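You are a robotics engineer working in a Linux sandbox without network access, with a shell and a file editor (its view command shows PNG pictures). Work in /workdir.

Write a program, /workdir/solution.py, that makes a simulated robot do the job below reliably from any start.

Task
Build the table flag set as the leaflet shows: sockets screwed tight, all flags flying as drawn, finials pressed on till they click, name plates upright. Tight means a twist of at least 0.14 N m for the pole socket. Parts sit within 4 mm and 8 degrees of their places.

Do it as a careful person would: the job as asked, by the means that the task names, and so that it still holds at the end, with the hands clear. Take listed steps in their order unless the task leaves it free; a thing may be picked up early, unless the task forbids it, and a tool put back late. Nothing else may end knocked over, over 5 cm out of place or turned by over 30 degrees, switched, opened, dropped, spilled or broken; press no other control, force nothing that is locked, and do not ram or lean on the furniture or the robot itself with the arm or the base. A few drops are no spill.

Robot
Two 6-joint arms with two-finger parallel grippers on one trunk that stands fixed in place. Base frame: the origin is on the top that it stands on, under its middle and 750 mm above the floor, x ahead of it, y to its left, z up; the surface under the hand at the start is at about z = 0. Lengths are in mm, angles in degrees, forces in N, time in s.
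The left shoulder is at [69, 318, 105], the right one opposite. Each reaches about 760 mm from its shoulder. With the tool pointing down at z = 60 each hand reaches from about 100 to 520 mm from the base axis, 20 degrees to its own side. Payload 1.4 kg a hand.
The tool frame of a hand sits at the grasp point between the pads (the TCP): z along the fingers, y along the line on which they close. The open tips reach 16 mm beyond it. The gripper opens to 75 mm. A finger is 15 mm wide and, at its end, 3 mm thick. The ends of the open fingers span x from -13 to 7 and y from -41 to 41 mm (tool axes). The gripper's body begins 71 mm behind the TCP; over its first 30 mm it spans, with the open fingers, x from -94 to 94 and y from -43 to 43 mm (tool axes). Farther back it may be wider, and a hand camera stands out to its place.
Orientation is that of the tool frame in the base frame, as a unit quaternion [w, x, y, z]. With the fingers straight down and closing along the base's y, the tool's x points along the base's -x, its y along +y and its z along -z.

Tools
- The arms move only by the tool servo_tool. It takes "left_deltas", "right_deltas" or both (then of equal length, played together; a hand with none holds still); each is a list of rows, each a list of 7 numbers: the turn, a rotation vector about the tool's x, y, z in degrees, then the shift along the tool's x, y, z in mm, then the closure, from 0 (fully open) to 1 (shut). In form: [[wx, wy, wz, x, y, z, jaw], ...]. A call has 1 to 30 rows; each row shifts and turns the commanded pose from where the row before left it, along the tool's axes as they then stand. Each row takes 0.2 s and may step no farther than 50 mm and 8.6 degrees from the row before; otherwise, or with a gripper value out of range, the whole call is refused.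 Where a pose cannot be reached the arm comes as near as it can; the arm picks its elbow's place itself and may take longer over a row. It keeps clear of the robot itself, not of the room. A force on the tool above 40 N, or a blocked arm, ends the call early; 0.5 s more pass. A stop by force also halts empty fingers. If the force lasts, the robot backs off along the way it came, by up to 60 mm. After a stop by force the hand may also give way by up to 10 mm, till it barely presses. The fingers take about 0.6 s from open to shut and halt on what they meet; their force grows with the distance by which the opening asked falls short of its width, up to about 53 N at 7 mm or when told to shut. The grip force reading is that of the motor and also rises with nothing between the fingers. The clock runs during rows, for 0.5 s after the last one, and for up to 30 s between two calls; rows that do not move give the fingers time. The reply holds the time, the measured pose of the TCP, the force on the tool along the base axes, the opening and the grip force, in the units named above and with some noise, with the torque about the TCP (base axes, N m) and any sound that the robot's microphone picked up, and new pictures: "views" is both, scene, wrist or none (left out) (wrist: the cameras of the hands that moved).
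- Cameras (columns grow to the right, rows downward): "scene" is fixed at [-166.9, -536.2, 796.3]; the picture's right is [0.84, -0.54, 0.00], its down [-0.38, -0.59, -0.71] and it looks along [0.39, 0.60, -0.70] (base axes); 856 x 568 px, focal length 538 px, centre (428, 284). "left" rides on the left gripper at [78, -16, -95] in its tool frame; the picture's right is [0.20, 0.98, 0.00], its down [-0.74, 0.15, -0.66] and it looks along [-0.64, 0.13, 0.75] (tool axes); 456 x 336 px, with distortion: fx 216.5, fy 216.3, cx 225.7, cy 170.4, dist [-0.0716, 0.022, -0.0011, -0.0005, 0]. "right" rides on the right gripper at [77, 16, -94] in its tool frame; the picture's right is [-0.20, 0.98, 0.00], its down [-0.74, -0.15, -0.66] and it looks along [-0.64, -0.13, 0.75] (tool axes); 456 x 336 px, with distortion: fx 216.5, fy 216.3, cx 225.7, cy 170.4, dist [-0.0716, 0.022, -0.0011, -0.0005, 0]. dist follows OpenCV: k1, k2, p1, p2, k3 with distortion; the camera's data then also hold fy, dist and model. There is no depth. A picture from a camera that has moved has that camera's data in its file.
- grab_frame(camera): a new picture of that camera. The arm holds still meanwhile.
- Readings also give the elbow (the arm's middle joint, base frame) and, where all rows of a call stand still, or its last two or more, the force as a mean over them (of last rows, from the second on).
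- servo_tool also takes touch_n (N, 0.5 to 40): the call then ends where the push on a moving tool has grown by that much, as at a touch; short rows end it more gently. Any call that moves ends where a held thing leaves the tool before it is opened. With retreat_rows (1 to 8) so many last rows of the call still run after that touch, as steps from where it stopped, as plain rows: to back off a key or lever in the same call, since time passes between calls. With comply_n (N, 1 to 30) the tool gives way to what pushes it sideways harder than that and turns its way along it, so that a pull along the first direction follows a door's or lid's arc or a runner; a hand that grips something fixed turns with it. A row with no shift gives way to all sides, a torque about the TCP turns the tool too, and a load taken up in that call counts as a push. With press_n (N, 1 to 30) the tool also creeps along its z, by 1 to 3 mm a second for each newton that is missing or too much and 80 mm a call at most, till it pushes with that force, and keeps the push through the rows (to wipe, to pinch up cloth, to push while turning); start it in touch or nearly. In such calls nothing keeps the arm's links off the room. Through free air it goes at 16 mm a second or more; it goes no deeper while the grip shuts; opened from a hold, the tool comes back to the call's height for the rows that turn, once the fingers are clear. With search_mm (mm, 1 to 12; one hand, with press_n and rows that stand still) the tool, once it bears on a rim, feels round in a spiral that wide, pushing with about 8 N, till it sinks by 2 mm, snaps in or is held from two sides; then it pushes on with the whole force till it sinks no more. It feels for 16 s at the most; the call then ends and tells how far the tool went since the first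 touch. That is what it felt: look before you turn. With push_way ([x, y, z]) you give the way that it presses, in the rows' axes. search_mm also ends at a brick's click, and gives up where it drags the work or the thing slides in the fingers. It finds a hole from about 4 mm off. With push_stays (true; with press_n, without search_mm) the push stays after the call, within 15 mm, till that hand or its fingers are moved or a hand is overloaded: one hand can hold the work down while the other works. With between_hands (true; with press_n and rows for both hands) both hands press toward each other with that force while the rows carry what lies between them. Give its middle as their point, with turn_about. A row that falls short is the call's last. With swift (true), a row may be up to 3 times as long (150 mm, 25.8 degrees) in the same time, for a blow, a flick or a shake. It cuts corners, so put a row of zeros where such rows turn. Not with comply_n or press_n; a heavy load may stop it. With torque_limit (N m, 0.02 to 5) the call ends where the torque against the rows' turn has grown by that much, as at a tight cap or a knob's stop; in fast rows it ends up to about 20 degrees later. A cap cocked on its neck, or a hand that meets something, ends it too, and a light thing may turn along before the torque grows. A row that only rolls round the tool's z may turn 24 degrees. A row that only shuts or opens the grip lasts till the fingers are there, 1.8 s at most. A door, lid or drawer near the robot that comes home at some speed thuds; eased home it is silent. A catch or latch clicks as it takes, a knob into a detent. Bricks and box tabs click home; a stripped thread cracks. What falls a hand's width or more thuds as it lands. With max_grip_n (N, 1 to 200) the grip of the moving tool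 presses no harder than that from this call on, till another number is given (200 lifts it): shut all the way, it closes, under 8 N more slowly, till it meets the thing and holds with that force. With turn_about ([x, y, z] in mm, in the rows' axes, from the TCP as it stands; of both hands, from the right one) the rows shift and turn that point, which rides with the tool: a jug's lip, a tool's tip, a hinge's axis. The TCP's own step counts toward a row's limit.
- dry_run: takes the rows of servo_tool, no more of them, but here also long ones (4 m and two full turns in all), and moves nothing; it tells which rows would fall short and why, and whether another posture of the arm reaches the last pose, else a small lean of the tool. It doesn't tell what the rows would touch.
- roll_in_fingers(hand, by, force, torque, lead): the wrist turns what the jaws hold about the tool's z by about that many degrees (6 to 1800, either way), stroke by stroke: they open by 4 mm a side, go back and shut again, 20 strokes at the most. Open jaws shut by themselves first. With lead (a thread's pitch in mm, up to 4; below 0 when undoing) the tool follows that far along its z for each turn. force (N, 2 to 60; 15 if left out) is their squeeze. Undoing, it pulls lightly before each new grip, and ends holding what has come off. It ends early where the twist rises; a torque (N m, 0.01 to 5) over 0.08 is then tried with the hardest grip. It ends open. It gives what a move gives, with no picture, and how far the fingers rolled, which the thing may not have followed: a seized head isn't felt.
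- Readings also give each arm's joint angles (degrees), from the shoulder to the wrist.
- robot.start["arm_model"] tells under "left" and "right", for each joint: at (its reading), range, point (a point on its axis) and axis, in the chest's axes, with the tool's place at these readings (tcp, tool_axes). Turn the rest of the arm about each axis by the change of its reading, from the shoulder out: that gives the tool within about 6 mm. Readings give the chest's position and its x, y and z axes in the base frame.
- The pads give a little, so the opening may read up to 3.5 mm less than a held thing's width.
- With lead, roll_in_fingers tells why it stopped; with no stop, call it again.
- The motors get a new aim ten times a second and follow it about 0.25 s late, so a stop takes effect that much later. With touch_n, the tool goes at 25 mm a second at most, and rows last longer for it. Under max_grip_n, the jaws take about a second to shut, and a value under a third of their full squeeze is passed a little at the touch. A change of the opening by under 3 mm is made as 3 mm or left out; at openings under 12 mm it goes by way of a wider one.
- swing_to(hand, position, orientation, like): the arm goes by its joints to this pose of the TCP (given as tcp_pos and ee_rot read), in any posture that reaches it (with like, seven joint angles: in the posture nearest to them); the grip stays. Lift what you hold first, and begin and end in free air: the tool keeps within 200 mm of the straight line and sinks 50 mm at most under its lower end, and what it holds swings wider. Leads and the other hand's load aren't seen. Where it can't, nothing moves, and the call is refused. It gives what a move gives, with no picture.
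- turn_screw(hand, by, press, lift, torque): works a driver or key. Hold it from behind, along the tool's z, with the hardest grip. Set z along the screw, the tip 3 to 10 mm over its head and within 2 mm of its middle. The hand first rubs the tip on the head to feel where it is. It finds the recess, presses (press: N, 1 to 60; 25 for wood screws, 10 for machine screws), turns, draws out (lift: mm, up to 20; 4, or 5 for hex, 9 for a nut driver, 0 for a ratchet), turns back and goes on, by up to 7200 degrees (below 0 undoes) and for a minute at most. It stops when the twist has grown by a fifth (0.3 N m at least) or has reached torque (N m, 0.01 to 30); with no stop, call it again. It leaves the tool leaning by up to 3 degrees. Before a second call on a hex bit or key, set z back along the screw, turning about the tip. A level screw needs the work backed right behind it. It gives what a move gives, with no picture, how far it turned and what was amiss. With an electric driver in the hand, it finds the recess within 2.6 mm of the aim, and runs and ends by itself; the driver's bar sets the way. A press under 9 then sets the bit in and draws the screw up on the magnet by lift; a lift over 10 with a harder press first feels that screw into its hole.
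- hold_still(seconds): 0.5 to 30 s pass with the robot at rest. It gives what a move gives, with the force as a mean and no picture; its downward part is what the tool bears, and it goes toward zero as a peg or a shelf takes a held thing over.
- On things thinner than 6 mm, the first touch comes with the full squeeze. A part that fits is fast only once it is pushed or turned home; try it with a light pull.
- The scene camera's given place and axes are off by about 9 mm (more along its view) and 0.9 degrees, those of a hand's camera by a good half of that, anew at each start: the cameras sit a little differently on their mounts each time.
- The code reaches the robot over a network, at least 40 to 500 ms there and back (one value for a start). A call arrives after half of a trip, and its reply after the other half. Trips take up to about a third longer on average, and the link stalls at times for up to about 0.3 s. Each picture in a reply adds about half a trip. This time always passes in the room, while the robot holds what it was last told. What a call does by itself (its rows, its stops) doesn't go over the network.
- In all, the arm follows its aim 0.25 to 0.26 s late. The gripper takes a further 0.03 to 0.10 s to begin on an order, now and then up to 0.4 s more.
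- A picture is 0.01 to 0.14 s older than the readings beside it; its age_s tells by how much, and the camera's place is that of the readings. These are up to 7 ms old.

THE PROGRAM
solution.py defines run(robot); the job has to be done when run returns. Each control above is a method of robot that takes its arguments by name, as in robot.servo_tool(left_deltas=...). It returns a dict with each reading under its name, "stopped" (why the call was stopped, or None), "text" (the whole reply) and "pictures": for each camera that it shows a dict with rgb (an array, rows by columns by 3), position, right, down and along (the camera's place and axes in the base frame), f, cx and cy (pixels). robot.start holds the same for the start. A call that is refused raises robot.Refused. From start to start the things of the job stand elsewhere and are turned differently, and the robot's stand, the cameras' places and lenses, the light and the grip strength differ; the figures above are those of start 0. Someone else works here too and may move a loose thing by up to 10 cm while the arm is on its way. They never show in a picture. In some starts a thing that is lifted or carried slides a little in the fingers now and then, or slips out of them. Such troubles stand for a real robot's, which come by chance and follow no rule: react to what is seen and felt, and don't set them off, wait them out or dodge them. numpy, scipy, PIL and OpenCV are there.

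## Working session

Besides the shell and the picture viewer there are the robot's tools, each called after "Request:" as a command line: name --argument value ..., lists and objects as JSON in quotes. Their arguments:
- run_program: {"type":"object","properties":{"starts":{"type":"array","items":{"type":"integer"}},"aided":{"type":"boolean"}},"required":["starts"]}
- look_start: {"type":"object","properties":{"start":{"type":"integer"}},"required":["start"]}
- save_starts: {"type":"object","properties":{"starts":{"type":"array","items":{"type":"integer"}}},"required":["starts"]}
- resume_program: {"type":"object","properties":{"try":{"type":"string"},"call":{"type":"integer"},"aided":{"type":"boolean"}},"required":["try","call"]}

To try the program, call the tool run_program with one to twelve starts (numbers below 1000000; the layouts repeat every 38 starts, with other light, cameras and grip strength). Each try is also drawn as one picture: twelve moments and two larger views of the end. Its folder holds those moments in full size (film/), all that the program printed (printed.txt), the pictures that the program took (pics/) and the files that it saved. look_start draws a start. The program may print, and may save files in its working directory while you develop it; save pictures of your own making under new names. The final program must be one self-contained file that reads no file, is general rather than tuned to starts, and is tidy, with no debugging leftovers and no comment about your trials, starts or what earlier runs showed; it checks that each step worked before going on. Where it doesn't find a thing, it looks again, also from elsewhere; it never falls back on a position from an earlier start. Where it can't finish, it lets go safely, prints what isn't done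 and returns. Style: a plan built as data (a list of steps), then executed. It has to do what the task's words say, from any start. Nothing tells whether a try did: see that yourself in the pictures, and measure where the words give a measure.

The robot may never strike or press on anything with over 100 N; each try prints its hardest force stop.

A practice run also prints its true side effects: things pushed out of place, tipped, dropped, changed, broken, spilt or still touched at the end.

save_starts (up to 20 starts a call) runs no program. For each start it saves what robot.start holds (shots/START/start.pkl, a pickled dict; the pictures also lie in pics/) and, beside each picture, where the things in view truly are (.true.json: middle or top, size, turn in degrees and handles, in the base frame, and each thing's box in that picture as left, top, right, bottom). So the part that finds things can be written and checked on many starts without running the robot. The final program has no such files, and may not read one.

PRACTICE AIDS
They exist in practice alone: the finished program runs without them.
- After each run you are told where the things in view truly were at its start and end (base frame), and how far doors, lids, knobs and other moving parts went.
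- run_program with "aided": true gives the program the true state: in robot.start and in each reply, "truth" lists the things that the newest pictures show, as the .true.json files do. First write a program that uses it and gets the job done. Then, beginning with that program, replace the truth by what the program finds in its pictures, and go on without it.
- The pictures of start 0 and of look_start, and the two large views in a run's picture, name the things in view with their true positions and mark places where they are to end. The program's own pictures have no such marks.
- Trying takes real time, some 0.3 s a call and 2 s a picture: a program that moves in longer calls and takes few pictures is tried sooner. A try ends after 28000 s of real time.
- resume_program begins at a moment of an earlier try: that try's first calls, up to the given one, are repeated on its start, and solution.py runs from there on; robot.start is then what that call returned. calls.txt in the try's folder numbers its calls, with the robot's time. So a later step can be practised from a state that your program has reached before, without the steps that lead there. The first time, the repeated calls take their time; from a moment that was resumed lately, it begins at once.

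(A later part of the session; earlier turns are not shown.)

```bash
cd /workdir; cat src/d_vision.py src/c_colours.py; cat dev.py x3.py off.py feas.py
```

```text
# ---------------------------------------------------------------- pictures

FOCAL, CENTRE, FRAME = 240.0, np.array([279.5, 205.5]), (560, 412)


def straighten(picture):
    """A hand camera's picture without its distortion, and which of its pixels are real."""
    lens = np.array([[picture["f"], 0, picture["cx"]], [0, picture.get("fy", picture["f"]), picture["cy"]], [0, 0, 1]])
    ideal = np.array([[FOCAL, 0, CENTRE[0]], [0, FOCAL, CENTRE[1]], [0, 0, 1]])
    u, v = cv2.initUndistortRectifyMap(lens, np.array(picture.get("dist", [0.0] * 5)), None, ideal, FRAME, cv2.CV_32FC1)
    rgb = np.ascontiguousarray(picture["rgb"])
    real = (u > 1) & (u < rgb.shape[1] - 2) & (v > 1) & (v < rgb.shape[0] - 2)
    return cv2.remap(rgb, u, v, cv2.INTER_CUBIC, borderMode=cv2.BORDER_REPLICATE), real


def sample(image, pixels):
    """The image's values at pixels (rows x columns x 2), 0 outside it."""
    return cv2.remap(image, pixels.astype(np.float32), None, cv2.INTER_LINEAR)


def to_pixels(points):
    return np.where(points[..., 2:] > 15, points[..., :2] / np.maximum(points[..., 2:], 15) * FOCAL + CENTRE, -9)


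def to_rays(pixels):
    return np.concatenate([(pixels - CENTRE) / FOCAL, np.ones(pixels.shape[:-1] + (1,))], -1)


class View:
    """A picture with the camera's pose and the pieces of the robot that may hide things in it."""
    sway = 0.6  # how far the camera may be from its place

    def __init__(self, picture):
        self.rgb, self.real = straighten(picture)

    def place(self, tool, camera, gains):
        self.tool, self.camera, self.gains, self.maps = tool, camera, np.float32(gains), {}
        self.covers = gripper_pieces(tool, self.width)
        self.open = np.uint8(255) * self.open_area(2)

    def moved(self, change, sway):
        """The same view with the camera moved, and known to be within sway of there."""
        other = copy.copy(self)
        other.tool, other.camera, other.sway = change @ self.tool, change @ self.camera, sway
        other.covers = [(solid, change @ T) for solid, T in self.covers]
        return other

    def without(self, things):
        """The same view, with no say about the pixels that these things explain."""
        other = copy.copy(self)
        other.open = np.uint8(255) * self.open_area(1, [piece for thing in things for piece in thing.pieces()]) & self.open
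        return other

    def votes(self, colour, pixels):
        """For each pixel a vote from -1 to 1 on the colour, and how much say it has."""
        if colour not in self.maps:
            self.maps[colour] = np.uint8(255 * likeness(self.rgb * self.gains, colour))
        say = sample(self.open, pixels) / np.float32(255)
        return (sample(self.maps[colour], pixels) / np.float32(127.5) - 1) * say, say

    def pixels(self, points):
        return to_pixels(carry(inverse(self.camera), points))

    def shows(self, points):
        """The share of the points that lie in the open part of the picture."""
        return sample(self.open, self.pixels(points)[None]).mean() / 255

    def paint(self, canvas, solid, T, value=1, corner=(0, 0)):
        """Fills the piece's shape in a canvas whose first pixel is the picture's pixel corner."""
        corners = carry(inverse(self.camera) @ T, solid.corners)
        if corners[:, 2].max() > 25:
            flat = to_pixels(corners if corners[:, 2].min() >= 20 else clip_near(corners)) - corner
            cv2.fillConvexPoly(canvas, cv2.convexHull(np.round(flat * 8).astype(np.int32)), value, shift=3)

    def open_area(self, margin, blockers=()):
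        """The pixels that show the room, at least margin from the robot and the blockers."""
        hidden = (~self.real).astype(np.uint8)
        for solid, T in self.covers + list(blockers):
            self.paint(hidden, solid, T)
        return cv2.dilate(hidden, np.ones((2 * margin + 1,) * 2, np.uint8)) == 0

    def depth(self, rays, blockers=()):
        """The depth at which each ray meets the robot or one of the blockers, given as (solid, pose)."""
        nearest = np.full(rays.shape[:-1], np.inf)
        ways = unit(rays.reshape(-1, 3))
        for solid, T in self.covers + list(blockers):
            eye = inverse(T) @ self.camera
            towards = (solid.middle - eye[:3, 3]) @ eye[:3, :3]
            if (ways @ towards).max() > np.sqrt(max(towards @ towards - solid.radius ** 2, 0)) - 1e-6 or length(towards) < solid.radius:
                nearest = np.minimum(nearest, solid.entry(eye[:3, 3], rays @ eye[:3, :3].T))
        return nearest


@dataclass
class Outline:
    """Points on a thing's outline in one view, and the picture's edges that lie across each."""
    points: np.ndarray
    pixels: np.ndarray
    normals: np.ndarray
    piece: np.ndarray
    edges: np.ndarray = None
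    strengths: np.ndarray = None


def trace(solids, T, view, blockers):
    """The part of the outline of solids at pose T that the view can show."""
    to_camera = inverse(view.camera) @ T
    found = []
    for index, solid in enumerate(solids):
        corners = carry(to_camera, solid.corners)
        if solid.colour is None or corners[:, 2].max() < 25:
            continue
        if corners[:, 2].min() < 20:
            corners = clip_near(corners)
        ring = corners[cv2.convexHull(to_pixels(corners).astype(np.float32), returnPoints=False)[:, 0]]
        flat = to_pixels(ring)
        sides = np.roll(flat, -1, 0) - flat
        ends = np.cumsum(length(sides))
        along = np.arange(0.7, ends[-1], np.clip(ends[-1] / 60, 1.5, 7))
        side = np.searchsorted(ends, along)
        share = (1 - (ends[side] - along) / length(sides[side]))[:, None]
        pixels = flat[side] + share * sides[side]
        depth = 1 / ((1 - share) / ring[side, 2:] + share / np.roll(ring, -1, 0)[side, 2:])
        found.append(np.column_stack([pixels, depth, unit(sides[side])[:, ::-1] * (1, -1), np.full(len(side), index)]))
    found = np.concatenate(found + [np.zeros((0, 6))])
    found = found[(np.abs(found[:, :2] - CENTRE) < CENTRE - 3).all(1)]
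    found = found[view.real[found[:, 1].astype(int), found[:, 0].astype(int)]]
    pixels, depth, normals, piece = found[:, :2], found[:, 2], found[:, 3:5], found[:, 5].astype(int)
    rays = to_rays(np.stack([pixels + 2.5 * normals, pixels - 2.5 * normals, pixels + 0.8 * normals]))
    keep = np.ones(len(found), bool)
    eye = inverse(to_camera)
    for index, solid in enumerate(solids):
        alike = np.array([other.colour == solid.colour != "rim" for other in solids])[piece]
        keep &= (solid.entry(eye[:3, 3], rays[2] @ eye[:3, :3].T) >= np.where(alike, np.inf, depth - 0.5)) | (piece == index)
    if keep.any():
        keep &= (view.depth(rays[:2], blockers) > depth - 2).all(0)
    return Outline(carry(eye, rays_at(pixels, depth)[keep]), pixels[keep], normals[keep], piece[keep])


def rays_at(pixels, depth):
    return to_rays(pixels) * depth[:, None]


def clip_near(corners, near=20.0):
    """The corners of what is left of a convex piece beyond the camera's near plane."""
    front, behind = corners[corners[:, 2] >= near][:, None], corners[corners[:, 2] < near][None]
    cuts = front + (behind - front) * (front[..., 2:] - near) / (front[..., 2:] - behind[..., 2:])
    return np.concatenate([front[:, 0], cuts.reshape(-1, 3)])


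def find_edges(outline, solids, view, reach):
    """Notes the four likeliest edges across each outline point, weighed by the colours beside them."""
    steps = np.arange(-reach - 3, reach + 3.1, 0.5)
    across = outline.pixels[:, None] + outline.normals[:, None] * steps[:, None]
    along = outline.normals[:, None, ::-1] * (0.8, -0.8)
    profile = sum(sample(view.rgb, across + k * along).astype(np.float32) for k in (-1, 0, 1)) / 3
    slope = length(profile[:, 7:-5] - profile[:, 5:-7])
    level = length(profile[:, 6:-6]) + 60
    strength = slope / (slope + 0.06 * level)
    colours = np.array([solid.colour or "" for solid in solids])[outline.piece]
    for colour in set(colours) & set(COLOURS):
        rows = colours == colour
        share = likeness(profile[rows] * view.gains, colour)
        inside, outside = np.maximum(share[:, :-12], share[:, 3:-9]), (share[:, 12:] + share[:, 10:-2]) / 2
        strength[rows] *= (0.12 + 0.88 * inside) * (1 - (0 if colour == "pale" else 0.8) * outside)
    before, here, after = slope[:, :-2], slope[:, 1:-1], slope[:, 2:]
    peaks = np.where((here > before) & (here >= after), strength[:, 1:-1], 0)
    places = steps[7:-7] + 0.25 * (before - after) / np.minimum(before + after - 2 * here, -1e-6)
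    best = np.argsort(-peaks, 1)[:, :4]
    outline.strengths = np.take_along_axis(peaks, best, 1)
    outline.edges = np.where(outline.strengths > 0, np.take_along_axis(places, best, 1), 0)


def outline_motion(outline, T, view, centre):
    """How far each outline point moves across its edge (pixels) for each part of a nudge of T round the centre."""
    world = carry(T, outline.points)
    local = carry(inverse(view.camera), world)
    pull = np.column_stack([outline.normals, -(outline.normals * local[:, :2]).sum(1) / local[:, 2]])
    pull = (pull * FOCAL / local[:, 2:]) @ view.camera[:3, :3].T
    return np.column_stack([pull, np.radians(np.cross(world - centre, pull))])


@dataclass
class Fit:
    pose: np.ndarray
    support: float = 0.0
    count: int = 0
    spread: np.ndarray = None


def fit_outline(solids, start, views, slack, blockers=(), reaches=(6, 3, 2), prior=None, pivot=(0, 0, 0)):
    """Moves solids from the start pose till their outline lies on the pictures' edges.

    slack is how far (mm and degrees, outer axes, round the pivot) the pose may be from the prior.
    The fit's support is the share of the outline that lies on an edge."""
    T, prior, about = start, start if prior is None else prior, shift(*pivot)
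    weights = np.concatenate([1 / np.asarray(slack, float) ** 2, np.repeat([1 / view.sway ** 2 for view in views], 3)])
    state, result = np.zeros(len(weights)), Fit(start, spread=np.asarray(slack, float))
    for reach in reaches:
        rows, edges, strengths = [], [], []
        for k, view in enumerate(views):
            outline = trace(solids, T, view, blockers)
            if len(outline.points) < 4:
                continue
            find_edges(outline, solids, view, reach + (1 if len(views) > 1 else 0))
            motion = outline_motion(outline, T, view, (T @ about)[:3, 3])
            rows.append(np.zeros((len(motion), len(weights))))
            rows[-1][:, :6], rows[-1][:, 6 + 3 * k:9 + 3 * k] = motion, motion[:, :3]
            edges.append(outline.edges)
            strengths.append(outline.strengths)
        if not rows:
            return Fit(T, spread=result.spread)
        rows, edges, strengths = map(np.concatenate, (rows, edges, strengths))
        away = np.concatenate([offset(T @ about, prior @ about), np.zeros(3 * len(views))])
        state[:6] = 0
        for blur in np.geomspace(reach / 1.6, max(0.45, reach / 5), 6):
            belief = strengths * np.exp(-0.5 * ((edges - (rows @ state)[:, None]) / blur) ** 2)
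            trust = belief.sum(1) / (belief.sum(1) + 0.15)
            target = (belief * edges).sum(1) / (belief.sum(1) + 1e-9)
            weighted = rows.T * (trust / (1.5 * blur) ** 2)
            normal = weighted @ rows + np.diag(weights)
            state = np.linalg.solve(normal, weighted @ target - weights * away)
        T = nudge(T @ about, state[:6]) @ inverse(about)
        close = (strengths * np.exp(-0.5 * ((edges - (rows @ state)[:, None]) / 0.8) ** 2)).max(1)
        result = Fit(T, float(np.minimum(close / 0.45, 1).mean()), len(rows), np.sqrt(np.diag(np.linalg.inv(normal))[:6]))
    return result


def best_shift(solids, T, views, reach):
    """The pose moved, by up to reach and without turning, to where the outline of the solids lies best on the views' edges."""
    steps = np.arange(-reach, reach + 0.1, reach / 20)
    moves = np.column_stack(grid(steps, steps, steps))
    worth = -0.06 * (length(moves) / reach) ** 2
    for view in views:
        bare = copy.copy(view)
        bare.covers = []
        outline = trace(solids, T, bare, ())
        if len(outline.points) > 8:
            middle = carry(T, outline.points).mean(0)
            slides = view.pixels(middle + moves) - view.pixels([middle])
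            span = int(min(np.abs(slides).max(), 40)) + 1
            pixels = outline.pixels[:, None] + np.column_stack(grid(*[np.arange(-span, span + 1)] * 2))[:, ::-1]
            across, along = (length(sample(view.rgb, pixels + way[:, None]).astype(np.float32) - sample(view.rgb, pixels - way[:, None]))
                             for way in (0.8 * outline.normals, outline.normals[:, ::-1] * (0.8, -0.8)))
            slope = np.maximum(across - along, 0)
            votes = (slope / (slope + 0.08 * (length(sample(view.rgb, pixels).astype(np.float32)) + 60)) - 0.2) * sample(view.open, pixels) / 255
            scores = cv2.dilate(np.float32(votes.mean(0).reshape(2 * span + 1, -1)), np.ones((1 + 2 * (len(views) > 1),) * 2, np.uint8))
            worth += sample(cv2.GaussianBlur(scores, (0, 0), 0.6), (slides + span).reshape(len(steps), -1, 2)).ravel()
    return shift(*moves[worth.argmax()]) @ T


# ---------------------------------------------------------------- colours

def ramp(value, none, full):
    return np.clip((value - none) / (full - none), 0, 1)


# For each material: its shares of green and blue, and its brightest channel where the table's is 150.
# Each range is given as (too low, low enough, high enough, too high).
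ANY = (-2, -1, 998, 999)
COLOURS = {
    "grip": (ANY, (0.2, 0.26, 0.42, 0.48), (-2, -1, 60, 95)),
    "black": (ANY, (0.15, 0.21, 0.4, 0.46), (-2, -1, 50, 75)),
    "brass": ((0.285, 0.315, 0.42, 0.45), (-2, -1, 0.165, 0.215), (15, 30, 998, 999)),
    "wood": ((0.318, 0.333, 0.362, 0.378), (0.18, 0.21, 0.275, 0.305), (45, 75, 998, 999)),
    "mahogany": ((0.25, 0.275, 0.312, 0.328), (0.13, 0.17, 0.26, 0.295), (20, 35, 125, 160)),
    "red": ((-2, -1, 0.225, 0.27), (-2, -1, 0.25, 0.29), (25, 45, 998, 999)),
    "blue": ((0.22, 0.25, 0.34, 0.37), (0.38, 0.44, 998, 999), (25, 45, 998, 999)),
    "pale": ((0.305, 0.322, 0.35, 0.365), (0.265, 0.3, 0.36, 0.39), (55, 85, 998, 999)),
}


def likeness(rgb, colour):
    """How well balanced RGB values go with a material, from 0 to 1."""
    red, green, blue = (rgb[..., k] + 1 for k in range(3))
    total, result = red + green + blue, 1
    for value, (none, low, high, over) in zip((green / total, blue / total, np.maximum(np.maximum(red, green), blue)), COLOURS[colour]):
        result = result * ramp(value, none, low) * ramp(value, over, high)
    return result
# development helpers, appended to the program in practice runs only
import pickle,time,sys,os,glob,json,io,traceback
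np.set_printoptions(precision=2,suppress=True,linewidth=170)
class Logged:
    def __init__(s,robot): s.r=robot; s.start=robot.start; s.Refused=robot.Refused; s.log=[]; s.n=0; s.last=robot.start; s.truth=robot.start.get('truth')
    def __getattr__(s,name):
        if name.startswith('__'): raise AttributeError(name)
        def f(**k):
            r=getattr(s.r,name)(**k)
            if name!='dry_run': s.n+=1; s.last=r
            if r.get('truth'): s.truth=r['truth']
            s.log.append((name,k,{a:b for a,b in r.items() if a!='pictures'})); return r
        return f
_look=Arm.look
def _logged_look(self):
    v=_look(self); v.call=self.robot.n; v.clock=self.reply['clock']; save_view(v,self); return v
Arm.look=_logged_look
def save_view(v,arm):
    d={k:getattr(v,k) for k in ('side','read','way','width','camera','tool','gains','call','clock')}; d['png']=cv2.imencode('.png',v.rgb)[1]
    d['things']=[(t.kind.name,t.pose.copy(),t is arm.held) for t in CELL[0].things[3:]] if CELL else []; d['truth']=arm.robot.truth
    os.makedirs('views',exist_ok=True); pickle.dump(d,open(f'views/{v.call:04d}.pkl','wb'))
CELL=[]
def _named():
    out={}
    for k,v in globals().items():
        if isinstance(v,type) and v.__module__==Arm.__module__ or isinstance(v,(Kind,Thing,Grips)): out[k]=v
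        elif isinstance(v,(tuple,list)) and v and isinstance(v[0],(Kind,Thing,Grips)): out.update({f'{k}{i}':x for i,x in enumerate(v)})
    return out
def checkpoint(cell,index,label,state=None):
    ids={id(v):k for k,v in _named().items()}; ids[id(cell.robot)]='robot'
    class P(pickle.Pickler):
        def persistent_id(s,o): return ids.get(id(o))
    r=cell.robot.last
    for a in cell.arms: a.reply={k:v for k,v in a.reply.items() if k!='pictures'}
    with open(f'ck_{cell.robot.n:04d}.pkl','wb') as f:
        pickle.dump((r['clock'],list(r['left_joint angles'])+list(r['right_joint angles']),cell.robot.n,index,label),f); P(f).dump((cell,state))
    print(f'== ck {cell.robot.n} clock {r["clock"]:.0f} cpu {time.process_time():.0f} next {index} {label}')
def restore(robot):
    r=robot.start; me=np.array(list(r['left_joint angles'])+list(r['right_joint angles'])); best=None
    for fn in sorted(glob.glob('/workdir/runs/*/ck_*.pkl')):
        try: c,q,n,i,l=pickle.load(open(fn,'rb'))
        except Exception: continue
        d=abs(c-r['clock'])*.2+np.abs(me-q).max()
        if best is None or d<=best[0]: best=(d,fn)
    named=_named(); named['robot']=robot
    class U(pickle.Unpickler):
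        def persistent_load(s,k): return named[k]
    with open(best[1],'rb') as f:
        c,q,n,i,l=pickle.load(f); cell,state=U(f).load()
    robot.n=n; print('resumed',best,i,l)
    for a in cell.arms: a.take_readings(r)
    cell.busy=None
    for t in cell.things: t.pose=twist(untwist(t.pose))
    return cell,i,state
def begin(robot):
    robot=Logged(robot)
    cell,i,state=restore(robot) if robot.start['clock']>5 else (Cell(robot),0,None)
    CELL.append(cell); return cell,i,state
def finish(cell):
    pickle.dump(dict(calls=cell.robot.log),open('log.pkl','wb')); print('end clock',cell.robot.last['clock'],'cpu',round(time.process_time()),'calls',cell.robot.n)
def truths(cell,*names):
    T=cell.robot.truth or []
    if not isinstance(T,list): T=sum([v if isinstance(v,list) else v['things'] for v in T.values()],[])
    out=[]
    for t in T:
        if any(n in t['name'] for n in names) and 'yaw' in t:
            s=(t['name'],t['centre'],t['yaw'],t['tilt'])
            if s not in out: out.append(s)
    return out
def state_line(arm,tag=''):
    r=arm.reply; n=arm.name
    print(tag,'part',arm.held.pose[:3,3] if arm.held else arm.tool[:3,3],'lag',arm.aim-arm.read,'F',r[n+'_wrist_force'],'T',r[n+'_wrist_torque'],'w',arm.width,[l for l in r['text'].split('\n') if not l.startswith(('left','right','chest','clock'))])
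def raw(arm,rows,**k):
    jaw=float(np.clip(1-arm.opening/OPENING,0,1))
    arm.take_readings(arm.robot.servo_tool(**{arm.name+'_deltas':[[*map(float,r),jaw] for r in rows]},**k))
def read_way(arm,way):
    """true direction -> direction in the rows' axes"""
    t=links(arm.stated_root,arm.build.read_joints(arm.solve(np.array([arm.tool,nudge(arm.tool,np.r_[way*2,0,0,0])])),0))[:,6]
    return unit((inverse(t[0])@t[1])[:3,3])
_attempt=attempt
STATE=[]
class Abort(BaseException): pass
CAP_CLOCK,CAP_TROUBLES=4800,14
def attempt(robot,text,action,*a):
    cell=CELL[0]; steps=STATE[0]; step=next((s for s in steps if s.text==text),None)
    if step:
        if cell.robot.n: checkpoint(cell,0,text,[(s.text,s.troubles,s.done) for s in steps])
        if cell.robot.last['clock']-STATE[1]>CAP_CLOCK or sum(s.troubles for s in steps)-STATE[2]>=CAP_TROUBLES: raise Abort
        print('##',text,step.troubles)
    def f(*a):
        try: action(*a)
        except Trouble: print('TROUBLE at call',cell.robot.n,[l for l in cell.robot.last['text'].split('\n') if l.startswith(('heard','stop'))]); raise
        except Exception: print('TROUBLE CRASH'); traceback.print_exc(file=sys.stdout); raise Trouble('crash')
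        finally: sys.stdout.flush()
    return _attempt(robot,text,f,*a)
def run(robot):
    real=sys.stdout; sys.stdout=open('out.txt','w')
    cell,i,state=begin(robot); steps=make_plan()
    for t,n,d in state or ():
        for s in steps:
            if s.text==t: s.troubles,s.done=n,d
    STATE.extend([steps,robot.start['clock'],sum(s.troubles for s in steps)])
    try: carry_out(cell,steps); print('##','end'); clear_hands(cell)
    except Abort: print('## aborted')
    left=open_steps(cell,steps); print('the flag set is built' if not left else 'not done')
    finish(cell); sys.stdout.close(); sys.stdout=real
    print(len(left),'left;',sum(s.troubles for s in steps),'troubles')
# off.load(run, ck) -> the cell as checkpointed, without a robot
import S,pickle,time
from S import *
np.set_printoptions(precision=1,suppress=True,linewidth=170)
def _named():
    out={}
    for k,v in vars(S).items():
        if isinstance(v,type) and v.__module__=='S' or isinstance(v,(Kind,Thing,Grips)): out[k]=v
        elif isinstance(v,(tuple,list)) and v and isinstance(v[0],(Kind,Thing,Grips)): out.update({f'{k}{i}':x for i,x in enumerate(v)})
    return out
def load(run,ck):
    named=_named(); named['robot']=None
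    class U(pickle.Unpickler):
        def persistent_load(s,k): return named[k]
    with open(f'/workdir/runs/{run}/ck_{ck:04d}.pkl','rb') as f:
        pickle.load(f); cell,state=U(f).load()
    cell.busy=None
    return cell
# feas.py [starts]: plans the whole job offline from the cell as it was after taking stock
import sys,glob,re,off
from off import *
def first(start):
    d=sorted(glob.glob(f'/workdir/runs/03[3-9]_start{start}')+glob.glob(f'/workdir/runs/0[4-9]?_start{start}'))
    for r in d:
        for fn in sorted(glob.glob(r+'/ck_*.pkl')):
            c=pickle.load(open(fn,'rb'))
            if 'screw' in c[4]:
                cell=load(r.split('/')[-1],c[2]); cell.zones=[]; cell.troubles=0
                for a in cell.arms: a.shunned=[]; a.stale=0; a.read=mirrored(PARKED,a.side)-a.build.zero; a.width=a.opening=75
                return cell
ERR={SOCKET:socket_errand,POLE:pole_errand,FINIAL:finial_errand,**{f:flag_errand for f in FLAGS},**{p:plate_errand for p in PLATES}}
def final(cell,kind,k):
    return {SOCKET:seat(cell,STUDS[k],SOCKET_SEATED),POLE:seat(cell,STUDS[k],POLE_SEATED),FINIAL:leaning_top(cell,k)@shift(z=-9)}.get(kind,seat(cell,STUDS[k],COLLAR_TOP) if kind in FLAGS else seat(cell,SLOTS[k%2],PLATE_SEATED))
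def simulate(cell,hook=None):
    out=[]
    for step in make_plan():
        if not step.kind: continue
        kind,k=step.kind,step.place
        for t in cell.loose(kind):
            if kind in (SOCKET,FINIAL,POLE): t.pose=squared_up(t.pose)
        e=easiest(cell,[ERR[kind](cell,t,k) for t in cell.loose(kind)]); th=e.thing; s=''
        for n in range(4):
            m=next_move(cell,e,th,len(e.rests))
            if m is None:
                s+='X'+('p' if not holds(cell,e,th) else 'g')+str(th.middle()[:2].round().astype(int))
                if hook: hook(cell,e)
                break
            s+=m.arm.name[0]+(f'{m.cost:.0f}' if n==0 else '')
            if m.resting is None: break
            th.pose=m.resting
        th.pose=final(cell,kind,k); cell.mounted[kind,k]=th
        if kind is SOCKET:
            try: a,g=best_stroke(cell,th); s+=f'/{len(g)}' if len(g)<15 else ''
            except Trouble: s+='/Xs'
        if kind in FLAGS:
            for a in (8,-8):
                try: best_push(cell,k,a,0)
                except Trouble: s+='/Xpush'
        out.append(kind.name[:2]+':'+s)
    return out
if __name__=='__main__':
    for s in map(int,sys.argv[1:]):
        t=time.time(); cell=first(s)
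        if cell: print(s,s%38,' '.join(simulate(cell)),f'{time.time()-t:.0f}s',flush=True)
```

```bash
cd /workdir; cat src/b_shapes.py; cat t52.py; cat ed.py
```

```text
# ---------------------------------------------------------------- shapes

class Solid:
    """A convex piece of a thing, with the colour that the cameras should see on it."""

    def __init__(self, corners, colour=None):
        self.corners, self.colour = np.asarray(corners, float), colour
        planes = ConvexHull(self.corners).equations
        self.planes = planes[np.unique(planes.round(3), axis=0, return_index=True)[1]]
        self.low, self.high = self.corners.min(0), self.corners.max(0)
        self.middle = (self.low + self.high) / 2
        self.radius = length(self.corners - self.middle).max()

    def distance(self, points):
        """The distance of points from the piece, a little short near its edges; below 0 inside."""
        return (points @ self.planes[:, :3].T + self.planes[:, 3]).max(-1)

    def entry(self, eye, rays):
        """How far along each ray the piece begins; infinite where the ray misses it."""
        rate = rays @ self.planes[:, :3].T
        reach = -(self.planes[:, :3] @ eye + self.planes[:, 3]) / np.where(np.abs(rate) < 1e-9, 1e-9, rate)
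        first, last = np.where(rate < 0, reach, 0).max(-1), np.where(rate < 0, np.inf, reach).min(-1)
        return np.where(first < last, first, np.inf)

    def skin(self, count):
        """Points spread over the piece's surface, and their outward normals, each as long as the area it stands for."""
        hull, order = ConvexHull(self.corners), np.arange(count)
        a, b, c = self.corners[hull.simplices].transpose(1, 0, 2)
        areas = np.cumsum(length(np.cross(b - a, c - a))) / 2
        face = np.searchsorted(areas, (order + 0.5) / count * areas[-1])
        out, across = np.sqrt(order * 0.7549 % 1)[:, None], (order * 0.5698 % 1)[:, None]
        points = a[face] + out * (b[face] - a[face] + across * (c[face] - b[face]))
        return points, hull.equations[face, :3] * areas[-1] / count

    def balls(self):
        """Spheres (x, y, z, radius) that fill the piece's box."""
        half = (self.high - self.low) / 2
        radius = half.min()
        spans = [np.linspace(-h + radius, h - radius, int(np.ceil(2 * (h - radius) / max(1.5 * radius, 9) - 0.2)) + 1) for h in half]
        centres = np.column_stack(grid(*spans)) + self.middle
        return np.column_stack([centres, np.full(len(centres), radius)])


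def box(xs, ys, zs, colour=None):
    return Solid(np.column_stack(grid(xs, ys, zs)), colour)


def lathe(profile, colour=None, at=(0, 0)):
    """A round piece from (height, radius) pairs."""
    angles = np.radians(np.arange(0, 360, 20))
    return Solid([(at[0] + 1.01 * r * np.cos(a), at[1] + 1.01 * r * np.sin(a), z) for z, r in profile for a in angles], colour)


def rim(height, radius):
    return lathe([(height - 0.03, radius), (height + 0.03, radius)], "rim")


class Kind:
    """A sort of thing: its pieces, the colours that give it away, the ways it may rest, as (roll, pitch), and its inner edges."""

    def __init__(self, name, solids, colours=(), rests=((0, 0),), rims=()):
        self.name, self.solids, self.colours, self.drawn = name, solids, colours, solids + list(rims)
        self.corners = np.concatenate([solid.corners for solid in solids])
        self.balls = np.concatenate([solid.balls() for solid in solids])
        self.middle, self.size = (self.corners.min(0) + self.corners.max(0)) / 2, np.ptp(self.corners, axis=0)
        self.rests = np.array([turn(X, roll) @ turn(Y, pitch) @ shift(*-self.middle) for roll, pitch in rests])
        self.rests[:, 2, 3] -= carry(self.rests, self.corners)[..., 2].min(1)
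        self.skin = {colour: np.zeros((0, 6)) for colour in colours}
        for solid in solids:
            if solid.colour in colours:
                points, normals = solid.skin(int(np.clip(solid.radius ** 2 / 25, 60, 900)))
                bare = np.all([other.distance(points + 0.05 * unit(normals)) > 0 for other in solids], 0)
                self.skin[solid.colour] = np.concatenate([self.skin[solid.colour], np.hstack([points, normals])[bare]])
        self.area = sum(length(skin[:, 3:]).sum() for skin in self.skin.values()) / 4


@dataclass(eq=False)
class Thing:
    kind: Kind
    pose: np.ndarray
    score: float = 0.0
    support: float = 0.0
    tries: int = 0  # how often a hand has set out for it
    missed: tuple = ()  # the tool poses at which a grip on it has failed

    def pieces(self):
        return [(solid, self.pose) for solid in self.kind.solids]

    def merit(self):
        """How likely this pose is among others of the same thing, by the pictures and by the ways in which it can rest."""
        return self.score + np.nan_to_num(self.support) - 0.25 * ramp(np.abs(lean(self.kind.rests) - lean(self.pose)).min(), 8, 25)

    def bounds(self):
        corners = carry(self.pose, self.kind.corners)
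        return corners.min(0), corners.max(0)

    def at(self, *point):
        return carry(self.pose, [point])[0]

    def middle(self):
        return self.at(*self.kind.middle)

    def distance(self, points):
        local = carry(inverse(self.pose), points)
        return np.min([solid.distance(local) for solid in self.kind.solids], 0)


def obstacle(name, solids, at=np.eye(4)):
    return Thing(Kind(name, solids), at)


# ---------------------------------------------------------------- the robot's own shape

OPENING, TIP = 75.0, 15.7
# A finger's cross-sections in tool axes: z, front x, back x, thickness.
FINGER = np.array([(TIP, 5.8, -5.6, 2.7), (-11.5, 6, -28.5, 7.4), (-38, 6, -47, 18.5), (-50, 6, -90, 23), (-62, 6, -92, 23)])
FINGER_PIECES = {side: [Solid([(x, side * y, z) for z, front, back, thick in FINGER[k:k + 2] for x in (front, back) for y in (0, thick)], "grip")
                        for k in range(4)] for side in (1, -1)}
PALM = box((-94, 13), (-45, 45), (-105, -52))


def finger_balls():
    balls = []
    for z, count in ((14.3, 4), (10, 4), (5, 4), (0, 4), (-6, 5), (-13, 5), (-21, 4), (-30, 4), (-40, 4), (-54, 6)):
        front, back, thick = (np.interp(-z, -FINGER[:, 0], FINGER[:, k]) for k in (1, 2, 3))
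        balls += [(x, thick / 2, z, thick / 2) for x in np.linspace(front - thick / 2, back + thick / 2, count)]
    return np.array(balls)


FINGER_BALLS = finger_balls()
FINGER_HULL = np.array([(-5, 0, 0, 22), (-25, 0, -35, 38)])
HAND_BALLS = np.array([(x, y, -73, 14) for x in (-82, -56, -30, -4) for y in (-31, -10, 10, 31)]
                      + [(-83, y, -100, 14) for y in (-25, 0, 25)] + [(-44, 0, z, 32) for z in (-100, -130, -165)]
                      + [(x, 0, -122 + (x + 15) / 8, 13) for x in (-5, 15, 35, 55, 70)])
# The robot keeps this wider hull of a hand off its own shoulders and feet, and then falls short of the pose asked.
GUARDED_HULL = np.array([(-10, 33, 4, 23), (-10, -33, 4, 23), (-10, 37, -61, 31), (-10, -37, -61, 31), (-55, 0, -64, 66)])
GUARDED_FEET = np.array([(60, 300 * side + y, 10, 48) for side in (1, -1) for y in (-72, -36, 0, 36, 72)])
LINK_BALLS = (np.array([(0, 0, -75, 50), (5, 0, -35, 46), (20, 0, 0, 48)]),
              np.array([(0, 0, z, 38) for z in (50, 95, 140, 185, 225)] + [(0, 0, 264, 48)]),
              np.array([(-35, 0, 35, 42)] + [(-60, 0, z, 33) for z in (75, 115, 155, 195)] + [(-60, 0, 245, 38)]),
              np.array([(0, 0, 74, 34), (-58, 0, 74, 40), (-45, 0, 35, 30)]))


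def moved_balls(T, balls):
    centres = carry(T, balls[:, :3])
    return np.concatenate([centres, np.broadcast_to(balls[:, 3:], centres.shape[:-1] + (1,))], -1)


def gripper_balls(side, width):
    fingers = FINGER_BALLS + (0, width / 2, 0, 0)
    return np.concatenate([fingers, fingers * (1, -1, 1, 1), HAND_BALLS, [(88, -18 * side, -107, 24)]])


def gripper_pieces(tool, width):
    return [(PALM, tool)] + [(piece, tool @ shift(y=side * width / 2)) for side in (1, -1) for piece in FINGER_PIECES[side]]
from off import *
def nopick(cell,th,gripsets,rise,arms=None):
    print(th.kind.name,th.pose[:3,3],'z',th.pose[:3,2].round(2),'x',th.pose[:3,0].round(2),[(t.kind.name,round(float(t.distance(th.middle()[None])[0]))) for t in cell.things if t is not th and t.distance(th.middle()[None])[0]<60])
    for arm in arms or cell.arms:
      for grips in gripsets:
        sunk = -gap_to_things(moved_balls(th.pose, np.pad(th.kind.corners, ((0, 0), (0, 1)))), cell.all(POLE_BOARD, FLAG_BOARD, LEADS))
        tools=shift(z=np.clip(sunk,0,3))@th.pose@grips.tools; hand=work_hand(arm,grips.opening)
        a=np.flatnonzero((np.abs(tools[:,2,Y])<.55)&(tools[:,2,Z]<.2)&above_table(tools,hand)); c=reach_costs(arm,tools[a],rise); b=a[np.isfinite(c)]
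        b0=a[arm.leeway(arm.solve(tools[a]))>2]
        sp=cell.space(arm,hand,[th])
        s=f'  {arm.name} {grips.width}/{grips.opening} all {len(tools)} table {len(a)} solvable {len(b0)} reach {len(b)}'
        if not len(b0): print(s); continue
        T=tools[b0]
        Ts=(T,T@shift(z=-20),T@shift(z=-40),shift(z=rise/2)@T,shift(z=rise)@T)
        out=np.array([sp.clearance(np.nan_to_num(arm.solve(x))) for x in Ts]).T
        print(s,'clear at grip',(out[:,0]>1.5).sum(),'all',(out.min(1)>1.5).sum())
        for o in np.argsort(-out.min(1)-.01*out[:,0])[:2]:
            j=out[o].argmin(); q=arm.solve(Ts[j][o]); balls=np.concatenate([moved_balls(arm.frames(np.nan_to_num(q))[6],hand),arm.body(np.nan_to_num(q))[4:]])
            who=min(sp.things,key=lambda t:gap_to_things(balls[None],[t])[0]) 
            print('      ',out[o],arm.solve(T[o]),'lee',arm.leeway(arm.solve(np.array([x[o] for x in Ts]))),who.kind.name,sp.gaps(np.nan_to_num(q))[0])
if __name__=='__main__':
  for run,ck,kind,g,rise in (('037_start57',770,FINIAL,(FINIAL_GRIPS,),20),('037_start59',625,FLAGS[0],(SLEEVE_GRIPS,PINCH_GRIPS,CLOTH_GRIPS,FLAG_END_GRIPS),40),('037_start62',839,FINIAL,(FINIAL_GRIPS,),20),('037_start63',388,SOCKET,(SOCKET_GRIPS,SOCKET_END_GRIPS),20)):
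    cell=load(run,ck); print(run)
    for t in cell.loose(kind): nopick(cell,t,g,rise)
def sub(f,a,b):
    p='/workdir/src/'+f+'.py'; s=open(p).read(); assert s.count(a)==1,(f,s.count(a),a); open(p,'w').write(s.replace(a,b))
def between(f,a,b,new):
    """replace from the start of a up to (not including) b"""
    p='/workdir/src/'+f+'.py'; s=open(p).read(); assert s.count(a)==1,(f,s.count(a),a); i=s.index(a); j=s.index(b,i+1) if b else len(s); open(p,'w').write(s[:i]+new+s[j:])
```

```bash
cd /workdir; cat src/n_sockets.py; python build.py; python t52.py 2>&1 | tail -40
```

```text
# ---------------------------------------------------------------- sockets

ROUND = np.arange(0, 360, 15)
SOCKET_GRIPS = Grips(SOCKET, 17.3, 31, 25, lambda x, height, tilt, depth: ((height - 29) / 7) ** 2 + (tilt / 60) ** 2 + ((depth - 6) / 7) ** 2
                     + 4 * ramp(height - overhang(90 - np.abs(tilt), depth), 20.5, 14.5),
                     [0], (22, 26, 30, 34), ROUND, np.arange(-135, 136, 7.5), (2, 6, 9.5, 12.5))
SOCKET_END_GRIPS = Grips(SOCKET, 38, 50, 25, lambda x, height, tilt, depth: 2 + ((depth - 6) / 7) ** 2,
                         [0], [0], (0, 180), np.arange(-180, 180, 7.5), (2, 6, 9.5), shift(z=19) @ turn(X, 90))
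SOCKET_RESTS = ((SOCKET.rests[0], (0, 8, -8, 15, -15, 22, -22, 28, -28)), (SOCKET.rests[1], (0, -11, 10, -22, 20)))
SOCKET_SEATED = 22.0
STROKE_STEP, STROKE_OPENING = 7.5, 36.0
THREAD_TURNS = 5.3
TIGHT = 0.24  # N m, well above what is asked


def socket_errand(cell, socket, k):
    def move(arm, grips, grasps, costs):
        fit = (lean(grasps) > 115) & (grips is SOCKET_GRIPS)
        return cheapest_move(cell, arm, socket, grips, grasps[fit], costs[fit], all_round(seat(cell, STUDS[k], SOCKET_SEATED)), 0, LIFT)

    return Errand(socket, (SOCKET_GRIPS, SOCKET_END_GRIPS), LOW_LIFT, move, SOCKET_RESTS)


def place_socket(cell, k):
    move = fetch(cell, SOCKET, socket_errand, k)
    socket = move.arm.held
    move.goal = seat(cell, STUDS[k], SOCKET_SEATED) @ turn(Z, heading(inverse(cell.base.pose) @ move.goal))
    insert(cell, move, cell.base, STUD_TOP + 1.5 - SOCKET_SEATED, (1.4, 1.4), 7)
    push(move.arm, 4)
    print("    pushed to", (inverse(seat(cell, STUDS[k], 0)) @ socket.pose)[:3, 3])
    let_go(move.arm)
    socket.pose, cell.mounted[SOCKET, k] = seat(cell, STUDS[k], SOCKET_SEATED + 2), socket
    withdraw(move.arm, 30)


def best_stroke(cell, socket):
    """The arm, and the tool's poses in the socket's frame, for a long clockwise stroke with the tool near upright."""
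    choices = []
    for arm, tilt in itertools.product(cell.arms, (0, 12, -12, 25, -25, 40, 55)):
        grasps = turn(Z, np.arange(720, 0, -STROKE_STEP)) @ shift(z=35) @ turn(Y, 180 - tilt) @ shift(2.5, 0, -6)
        tools = socket.pose @ grasps
        costs = reach_costs(arm, tools, 10)
        near = np.isfinite(costs)
        costs[near] += room_costs(cell.space(arm, work_hand(arm, STROKE_OPENING), [socket]), tools[near], 10)
        for rows, first in itertools.product(range(5, 28, 2), range(len(grasps) // 2)):
            choices.append((60 / rows + abs(tilt) / 12 + 0.6 * costs[first:first + rows].mean(), arm, grasps[first:first + rows]))
    cost, arm, grasps = min(choices, key=lambda choice: choice[0])
    if not np.isfinite(cost):
        raise Trouble("no hand gets round the socket")
    return arm, grasps


def screw_socket(cell, k):
    """Turns the socket stroke by stroke till it seats, and on with the hardest grip till strokes end early at a high twist, again and again."""
    socket = cell.mounted[SOCKET, k]
    arm, grasps = best_stroke(cell, socket)
    print("    stroke", arm.name, len(grasps), 180 - lean(grasps[0]))
    arm.grips, turned, halts, rise = SOCKET_GRIPS, 0, [], 0

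    def round_socket(angles):
        return arm.postures(shift(z=rise) @ socket.pose @ turn(Z, -np.asarray(angles)) @ grasps[0])

    cell.go(arm, arm.postures(socket.pose @ grasps[0] @ shift(z=-30)), STROKE_OPENING)
    sight_base(cell, [arm.look()], socket.pose[:3, 3])
    arm.line_up(socket.pose @ grasps[0] @ shift(z=-18), (socket.pose @ grasps[0])[:3, Z], 1.5, 2)
    arm.glide(socket.pose @ grasps[0], 6)
    while True:
        hard = any(halts[-2:]) or turned > THREAD_TURNS * 360
        for _ in range(3):
            arm.settle(round_socket(0))
            arm.set_opening(0, max_grip_n=200 if hard else 20)
            if gripping(arm):
                break
            rise += 4 if arm.width > SOCKET_GRIPS.width else -4  # the pads met the flange, or nothing
            arm.set_opening(STROKE_OPENING)
            arm.follow(round_socket([0, 0]))
        if not gripping(arm) or turned > (THREAD_TURNS + 2) * 360:
            raise Trouble("the socket doesn't screw onto its stud")
        aims, arm.way = arm.aims_for(round_socket(np.arange(2, 45, 2) if any(halts[-1:]) else STROKE_STEP * np.arange(1, len(grasps))))
        stop = arm.drive(aims, torque_limit=TIGHT if hard else 0.15)
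        stroke = wrap(-heading(inverse(socket.pose) @ arm.tool @ inverse(grasps[0])) - 120) + 120
        print(f"    turned {stroke:.0f} stop {bool(stop)} w {arm.width:.1f}", arm.reply[arm.name + "_wrist_torque"], (inverse(socket.pose) @ arm.tool @ inverse(grasps[0]))[:3, 3])
        arm.set_opening(STROKE_OPENING)
        if stop and "torque" not in stop:
            raise Trouble(f"the {arm.name} arm was stopped: {stop}")
        halts.append(bool(stop) * (1 + (hard and stroke < 35) + 2 * (hard and stroke < 16)))
        if sum(halts[-4:]) >= 6:
            break
        turned += max(stroke, 30)
        arm.follow(round_socket(np.linspace(stroke, 0, int(abs(stroke) / 8) + 2)[1:]))
        if len(halts) % 3 == 0:
            sight_base(cell, [arm.look()], socket.pose[:3, 3])
    socket.pose = seat(cell, STUDS[k], SOCKET_SEATED)
    withdraw(arm, 30)


def fit_socket(cell, k):
    if (SOCKET, k) in cell.mounted:
        check_seat(cell, SOCKET, k)
    else:
        place_socket(cell, k)
    screw_socket(cell, k)
037_start57
finial [459.3 240.3  11.1] z [-0.3  0.9 -0.3] x [ 0.1 -0.2 -1. ] [('leaflet', 8), ('pole board', 52)]
  left 15.2/27 all 13320 table 352 solvable 261 reach 212 clear at grip 0 all 0
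       [-1.2 14.3 29.7  3.8  8.7] [ -6.3  15.6 114.7  26.4  13.5  59.9] lee [58.3 56.6 52.7 58.1 55.9] leaflet [ -1.2 134.5]
       [-1.2 14.2 20.4  3.7  8.7] [   6.8   15.2  123.4   21.5   18.3 -107.5] lee [10.4 11.5 12.7 10.4 10.4] leaflet [ -1.2 147.7]
  right 15.2/27 all 13320 table 352 solvable 0 reach 0
037_start59
Chinese flag [ 472.2 -121.7   14.4] z [-0.8 -0.6 -0.1] x [ 0.6 -0.8  0.1] [('leaflet', 50), ('tray of leads', 11), ('flag board', 51)]
  left 14.6/28 all 889 table 0 solvable 0 reach 0
  left 14.6/22 all 1848 table 342 solvable 338 reach 302 clear at grip 10 all 0
       [-0.8  5.9 12.6 -0.8 -0.9] [-53.4  53.8  53.6  49.6 -25.2 -88.4] lee [25.9 24.9 23.9 25.9 25.9] German flag [-0.9 28.3]
       [-0.8  5.9 12.6 -0.9 -1. ] [-53.4  53.9  53.6  49.5 -25.2 -88.4] lee [25.9 24.9 23.9 25.9 26. ] German flag [-1.  28.3]
  left 1.2/18 all 336 table 0 solvable 0 reach 0
  left 60/72 all 244 table 36 solvable 3 reach 2 clear at grip 0 all 0
       [-0.1  5.8  3.1  7.6  6.7] [-49.8  51.8  58.4  35.1  -2.7   5.5] lee [55.6 55.  54.  51.4 46.8] flag board [-0.1 50.2]
       [-17.3  -2.7   0.8   2.4   3.9] [-49.6  44.9  74.6  18.4  -1.9   6. ] lee [72.3 71.8 71.  68.5 64.5] base [-17.3  74.4]
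  right 14.6/28 all 889 table 0 solvable 0 reach 0
  right 14.6/22 all 1848 table 342 solvable 144 reach 132 clear at grip 0 all 0
       [-0.8  5.9 12.6 -0.8 -0.9] [ 30.9  18.2 113.9  19.1  17.8 -13.8] lee [60.5 60.2 59.7 62.4 58. ] German flag [ -0.9 125.2]
       [-0.8  5.9 12.6 -0.9 -1. ] [ 30.9  18.3 113.9  19.   17.8 -13.8] lee [60.4 60.2 59.9 62.5 58.1] German flag [ -1.  125.3]
  right 1.2/18 all 336 table 0 solvable 0 reach 0
  right 60/72 all 244 table 35 solvable 33 reach 30 clear at grip 0 all 0
       [ 0.7 16.  22.6 15.8 15.7] [  9.7  44.1  74.   65.9 -18.7  60.9] lee [20.  15.8 11.4 16.1 12. ] flag board [ 0.7 73.5]
       [ 0.5 14.7 30.  16.7 20.6] [  7.6  49.2  68.3  71.5 -24.9  57.1] lee [14.4  9.8  5.  10.6  6.5] flag board [ 0.5 64.9]
037_start62
finial [396.2 606.4  12.8] z [ 0.9  0.2 -0.3] x [-0.3 -0.1 -1. ] [('laundry tray', 18), ('pole board', 9)]
  left 15.2/27 all 13320 table 490 solvable 96 reach 89 clear at grip 0 all 0
       [-1.3  6.9 15.1  0.9  2.2] [ 40.3  26.3 100.   23.9   4.1  37.8] lee [61.1 58.4 55.5 59.  56.9] pole board [ -1.3 112.5]
       [-1.4  7.7 15.5  2.1  4.4] [38.5 30.6 91.6 34.  -1.2 36.4] lee [50.9 48.1 45.2 48.9 46.9] pole board [-1.4 99.9]
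  right 15.2/27 all 13320 table 490 solvable 0 reach 0
037_start63
socket [316.2 501.9  26.4] z [ 1.  -0.1 -0.2] x [-0.2  0.  -1. ] [('laundry tray', 29), ('pole board', 15), ('pole', 51), ('pole', 37)]
  left 17.3/31 all 8616 table 740 solvable 350 reach 287 clear at grip 0 all 0
       [-4.9 -5.   1.9 -4.9 -4.4] [27.5 40.  77.9 73.8 -7.  30.8] lee [14.   9.5  4.7 12.1 10. ] pole [-5.  72.6]
       [-5.5 -3.6  2.8 -5.5 -3.5] [27.3 40.1 77.  74.5 -7.  30.6] lee [13.3  8.7  3.9 11.3  9.2] pole [-5.5 75.7]
  left 38/50 all 288 table 70 solvable 38 reach 31 clear at grip 0 all 0
       [-6.4 -5.7  6.5 -6.4 -6.3] [ 11.9  18.1 124.2  38.6 -39.5 110.2] lee [ 7.7 10.9 14.   7.7  7.7] pole [ -6.4 148.8]
       [-7.8 -3.9  8.2 -7.8 -4.4] [ 11.3  17.9 124.   39.6 -39.4 109.5] lee [ 8.5 11.6 14.7  8.5  8.5] pole [ -7.8 148.4]
  right 17.3/31 all 8616 table 740 solvable 0 reach 0
  right 38/50 all 288 table 70 solvable 0 reach 0
```

```bash
cd /workdir; cat tt.py vv.py | head -80; cat src/a_geometry.py | sed -n 1,100p
```

```text
import pickle,glob
def truth_at(run,call):
    T=pickle.load(open(f'/workdir/runs/{run}/views/{call:04d}.pkl','rb'))['truth'] or []
    if not isinstance(T,list): T=sum([v if isinstance(v,list) else v['things'] for v in T.values()],[])
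    return T
def vcalls(run): return sorted(int(f[-8:-4]) for f in glob.glob(f'/workdir/runs/{run}/views/*.pkl'))
def track(run,name,lo,hi,near=None):
    last=None
    for c in vcalls(run):
        if lo<=c<=hi:
            s=sorted({(*map(int,t['centre']),int(t['yaw']),int(t['tilt'])) for t in truth_at(run,c) if name in t['name'] and 'yaw' in t and (near is None or abs(t['centre'][0]-near[0])+abs(t['centre'][1]-near[1])<near[2])})
            if s and s!=last: print(c,*s,end='; '); last=s
    print()
# vv.py run kind half cols [calls...] : crops round the held thing (or the one of that kind nearest the picture's middle), with the believed outline
import sys,glob
from lg import *
from mont import mont
KINDS={k.name:k for k in [*[k for k in globals().values() if isinstance(k,Kind)],UNSEEN.kind,BASE,POLE_BOARD,FLAG_BOARD,SOCKET,FINIAL,POLE,TRAY,LEAFLET,*FLAGS,*PLATES]}
def vload(run,call):
    d=pickle.load(open(f'/workdir/runs/{run}/views/{call:04d}.pkl','rb')); v=unpack(d); v.things=[Thing(KINDS[n],p) for n,p,h in d['things']]; v.held=next((t for t,x in zip(v.things,d['things']) if x[2]),None); return v
def calls(run): return sorted(int(f[-8:-4]) for f in glob.glob(f'/workdir/runs/{run}/views/*.pkl'))
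def shot(v,p,half,n=250,things=(),label=''):
    l=carry(inverse(v.camera),[p])[0]; c=to_pixels(l); h=half*FOCAL/max(l[2],60); s=n/(2*h); M=np.array([[-s,0,(c[0]+h)*s],[0,-s,(c[1]+h)*s]])
    im=cv2.warpAffine(np.clip(v.rgb*v.gains*1.15,0,255).astype(np.uint8)[...,::-1],M,(n,n),flags=cv2.INTER_CUBIC)
    for t in things:
        for u in trace(t.kind.solids,t.pose,v,()).pixels@M[:,:2].T+M[:,2]: cv2.circle(im,(int(u[0]*8),int(u[1]*8)),5,(0,255,0),-1,cv2.LINE_AA,3)
    cv2.putText(im,label,(3,12),0,.45,(255,255,0),1); return im
if __name__=='__main__':
    run,kind,half,cols=sys.argv[1],sys.argv[2],float(sys.argv[3]),int(sys.argv[4]); cs=[int(c) for c in sys.argv[5:]] or calls(run); ims=[]
    if len(cs)==2 and cs[1]<0: cs=[c for c in calls(run) if cs[0]<=c<=-cs[1]]
    for c in cs:
        v=vload(run,c); ts=[t for t in v.things if kind in t.kind.name]
        t=v.held if v.held in ts else min(ts,key=lambda t:length(v.pixels([t.middle()])[0]-CENTRE)+length(t.middle()-v.camera[:3,3]))
        ims.append(shot(v,t.middle(),half,1000//cols,[t],f'{c}{"H" if t is v.held else ""}'))
    cv2.imwrite('/workdir/v/a.png',mont(ims,cols))
import copy
import itertools
import re
from dataclasses import dataclass

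import cv2
import numpy as np
from scipy import sparse
from scipy.sparse import csgraph
from scipy.spatial import ConvexHull
from scipy.spatial.transform import Rotation

cv2.setNumThreads(1)
X, Y, Z = 0, 1, 2
UP = np.array([0.0, 0.0, 1.0])


class Trouble(Exception):
    """An attempt went wrong in a way that a fresh look and another attempt may mend."""


# ---------------------------------------------------------------- poses
# Poses are 4 x 4 matrices, in mm and degrees; these helpers also take stacks of them.

def pose(rotation=np.eye(3), position=(0, 0, 0)):
    rotation, position = np.asarray(rotation, float), np.asarray(position, float)
    out = np.zeros(np.broadcast_shapes(rotation.shape[:-2], position.shape[:-1]) + (4, 4))
    out[..., :3, :3], out[..., :3, 3], out[..., 3, 3] = rotation, position, 1
    return out


def shift(x=0.0, y=0.0, z=0.0):
    return pose(position=np.stack(np.broadcast_arrays(x, y, z), -1))


def turn(axis, degrees):
    angle = np.radians(degrees)
    i, j = (axis + 1) % 3, (axis + 2) % 3
    out = np.zeros(np.shape(angle) + (4, 4))
    out[..., i, i] = out[..., j, j] = np.cos(angle)
    out[..., j, i], out[..., i, j] = np.sin(angle), -np.sin(angle)
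    out[..., axis, axis] = out[..., 3, 3] = 1
    return out


def twist(vector):
    """The pose made of a shift and a rotation vector."""
    vector = np.asarray(vector, float)
    turns = Rotation.from_rotvec(vector[..., 3:].reshape(-1, 3), degrees=True).as_matrix()
    return pose(turns.reshape(vector.shape[:-1] + (3, 3)), vector[..., :3])


def untwist(T):
    return np.concatenate([T[..., :3, 3], Rotation.from_matrix(T[..., :3, :3]).as_rotvec(degrees=True)], -1)


def inverse(T):
    back = np.swapaxes(T[..., :3, :3], -1, -2)
    return pose(back, -(back @ T[..., :3, 3:])[..., 0])


def carry(T, points):
    """Points of a pose's own frame, in the frame that the pose is given in."""
    return np.asarray(points, float) @ np.swapaxes(T[..., :3, :3], -1, -2) + T[..., None, :3, 3]


def nudge(T, vector):
    """The pose shifted along the outer axes and turned about them, round its own origin."""
    step = twist(vector)
    return pose(step[..., :3, :3] @ T[..., :3, :3], T[..., :3, 3] + step[..., :3, 3])


def offset(T, origin):
    """The nudge that leads from origin to T."""
    return untwist(pose(T[..., :3, :3] @ np.swapaxes(origin[..., :3, :3], -1, -2), T[..., :3, 3] - origin[..., :3, 3]))


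def length(vector):
    return np.linalg.norm(vector, axis=-1)


def unit(vector):
    return vector / np.maximum(length(vector), 1e-9)[..., None]


def wrap(degrees):
    return (degrees + 180) % 360 - 180


def heading(T, axis=X):
    return np.degrees(np.arctan2(T[..., 1, axis], T[..., 0, axis]))


def lean(T):
    """The angle between a pose's z and the vertical."""
    return np.degrees(np.arccos(np.clip(T[..., 2, 2], -1, 1)))


def grid(*axes):
    """Every combination of the given values, as one flat array per axis."""
```

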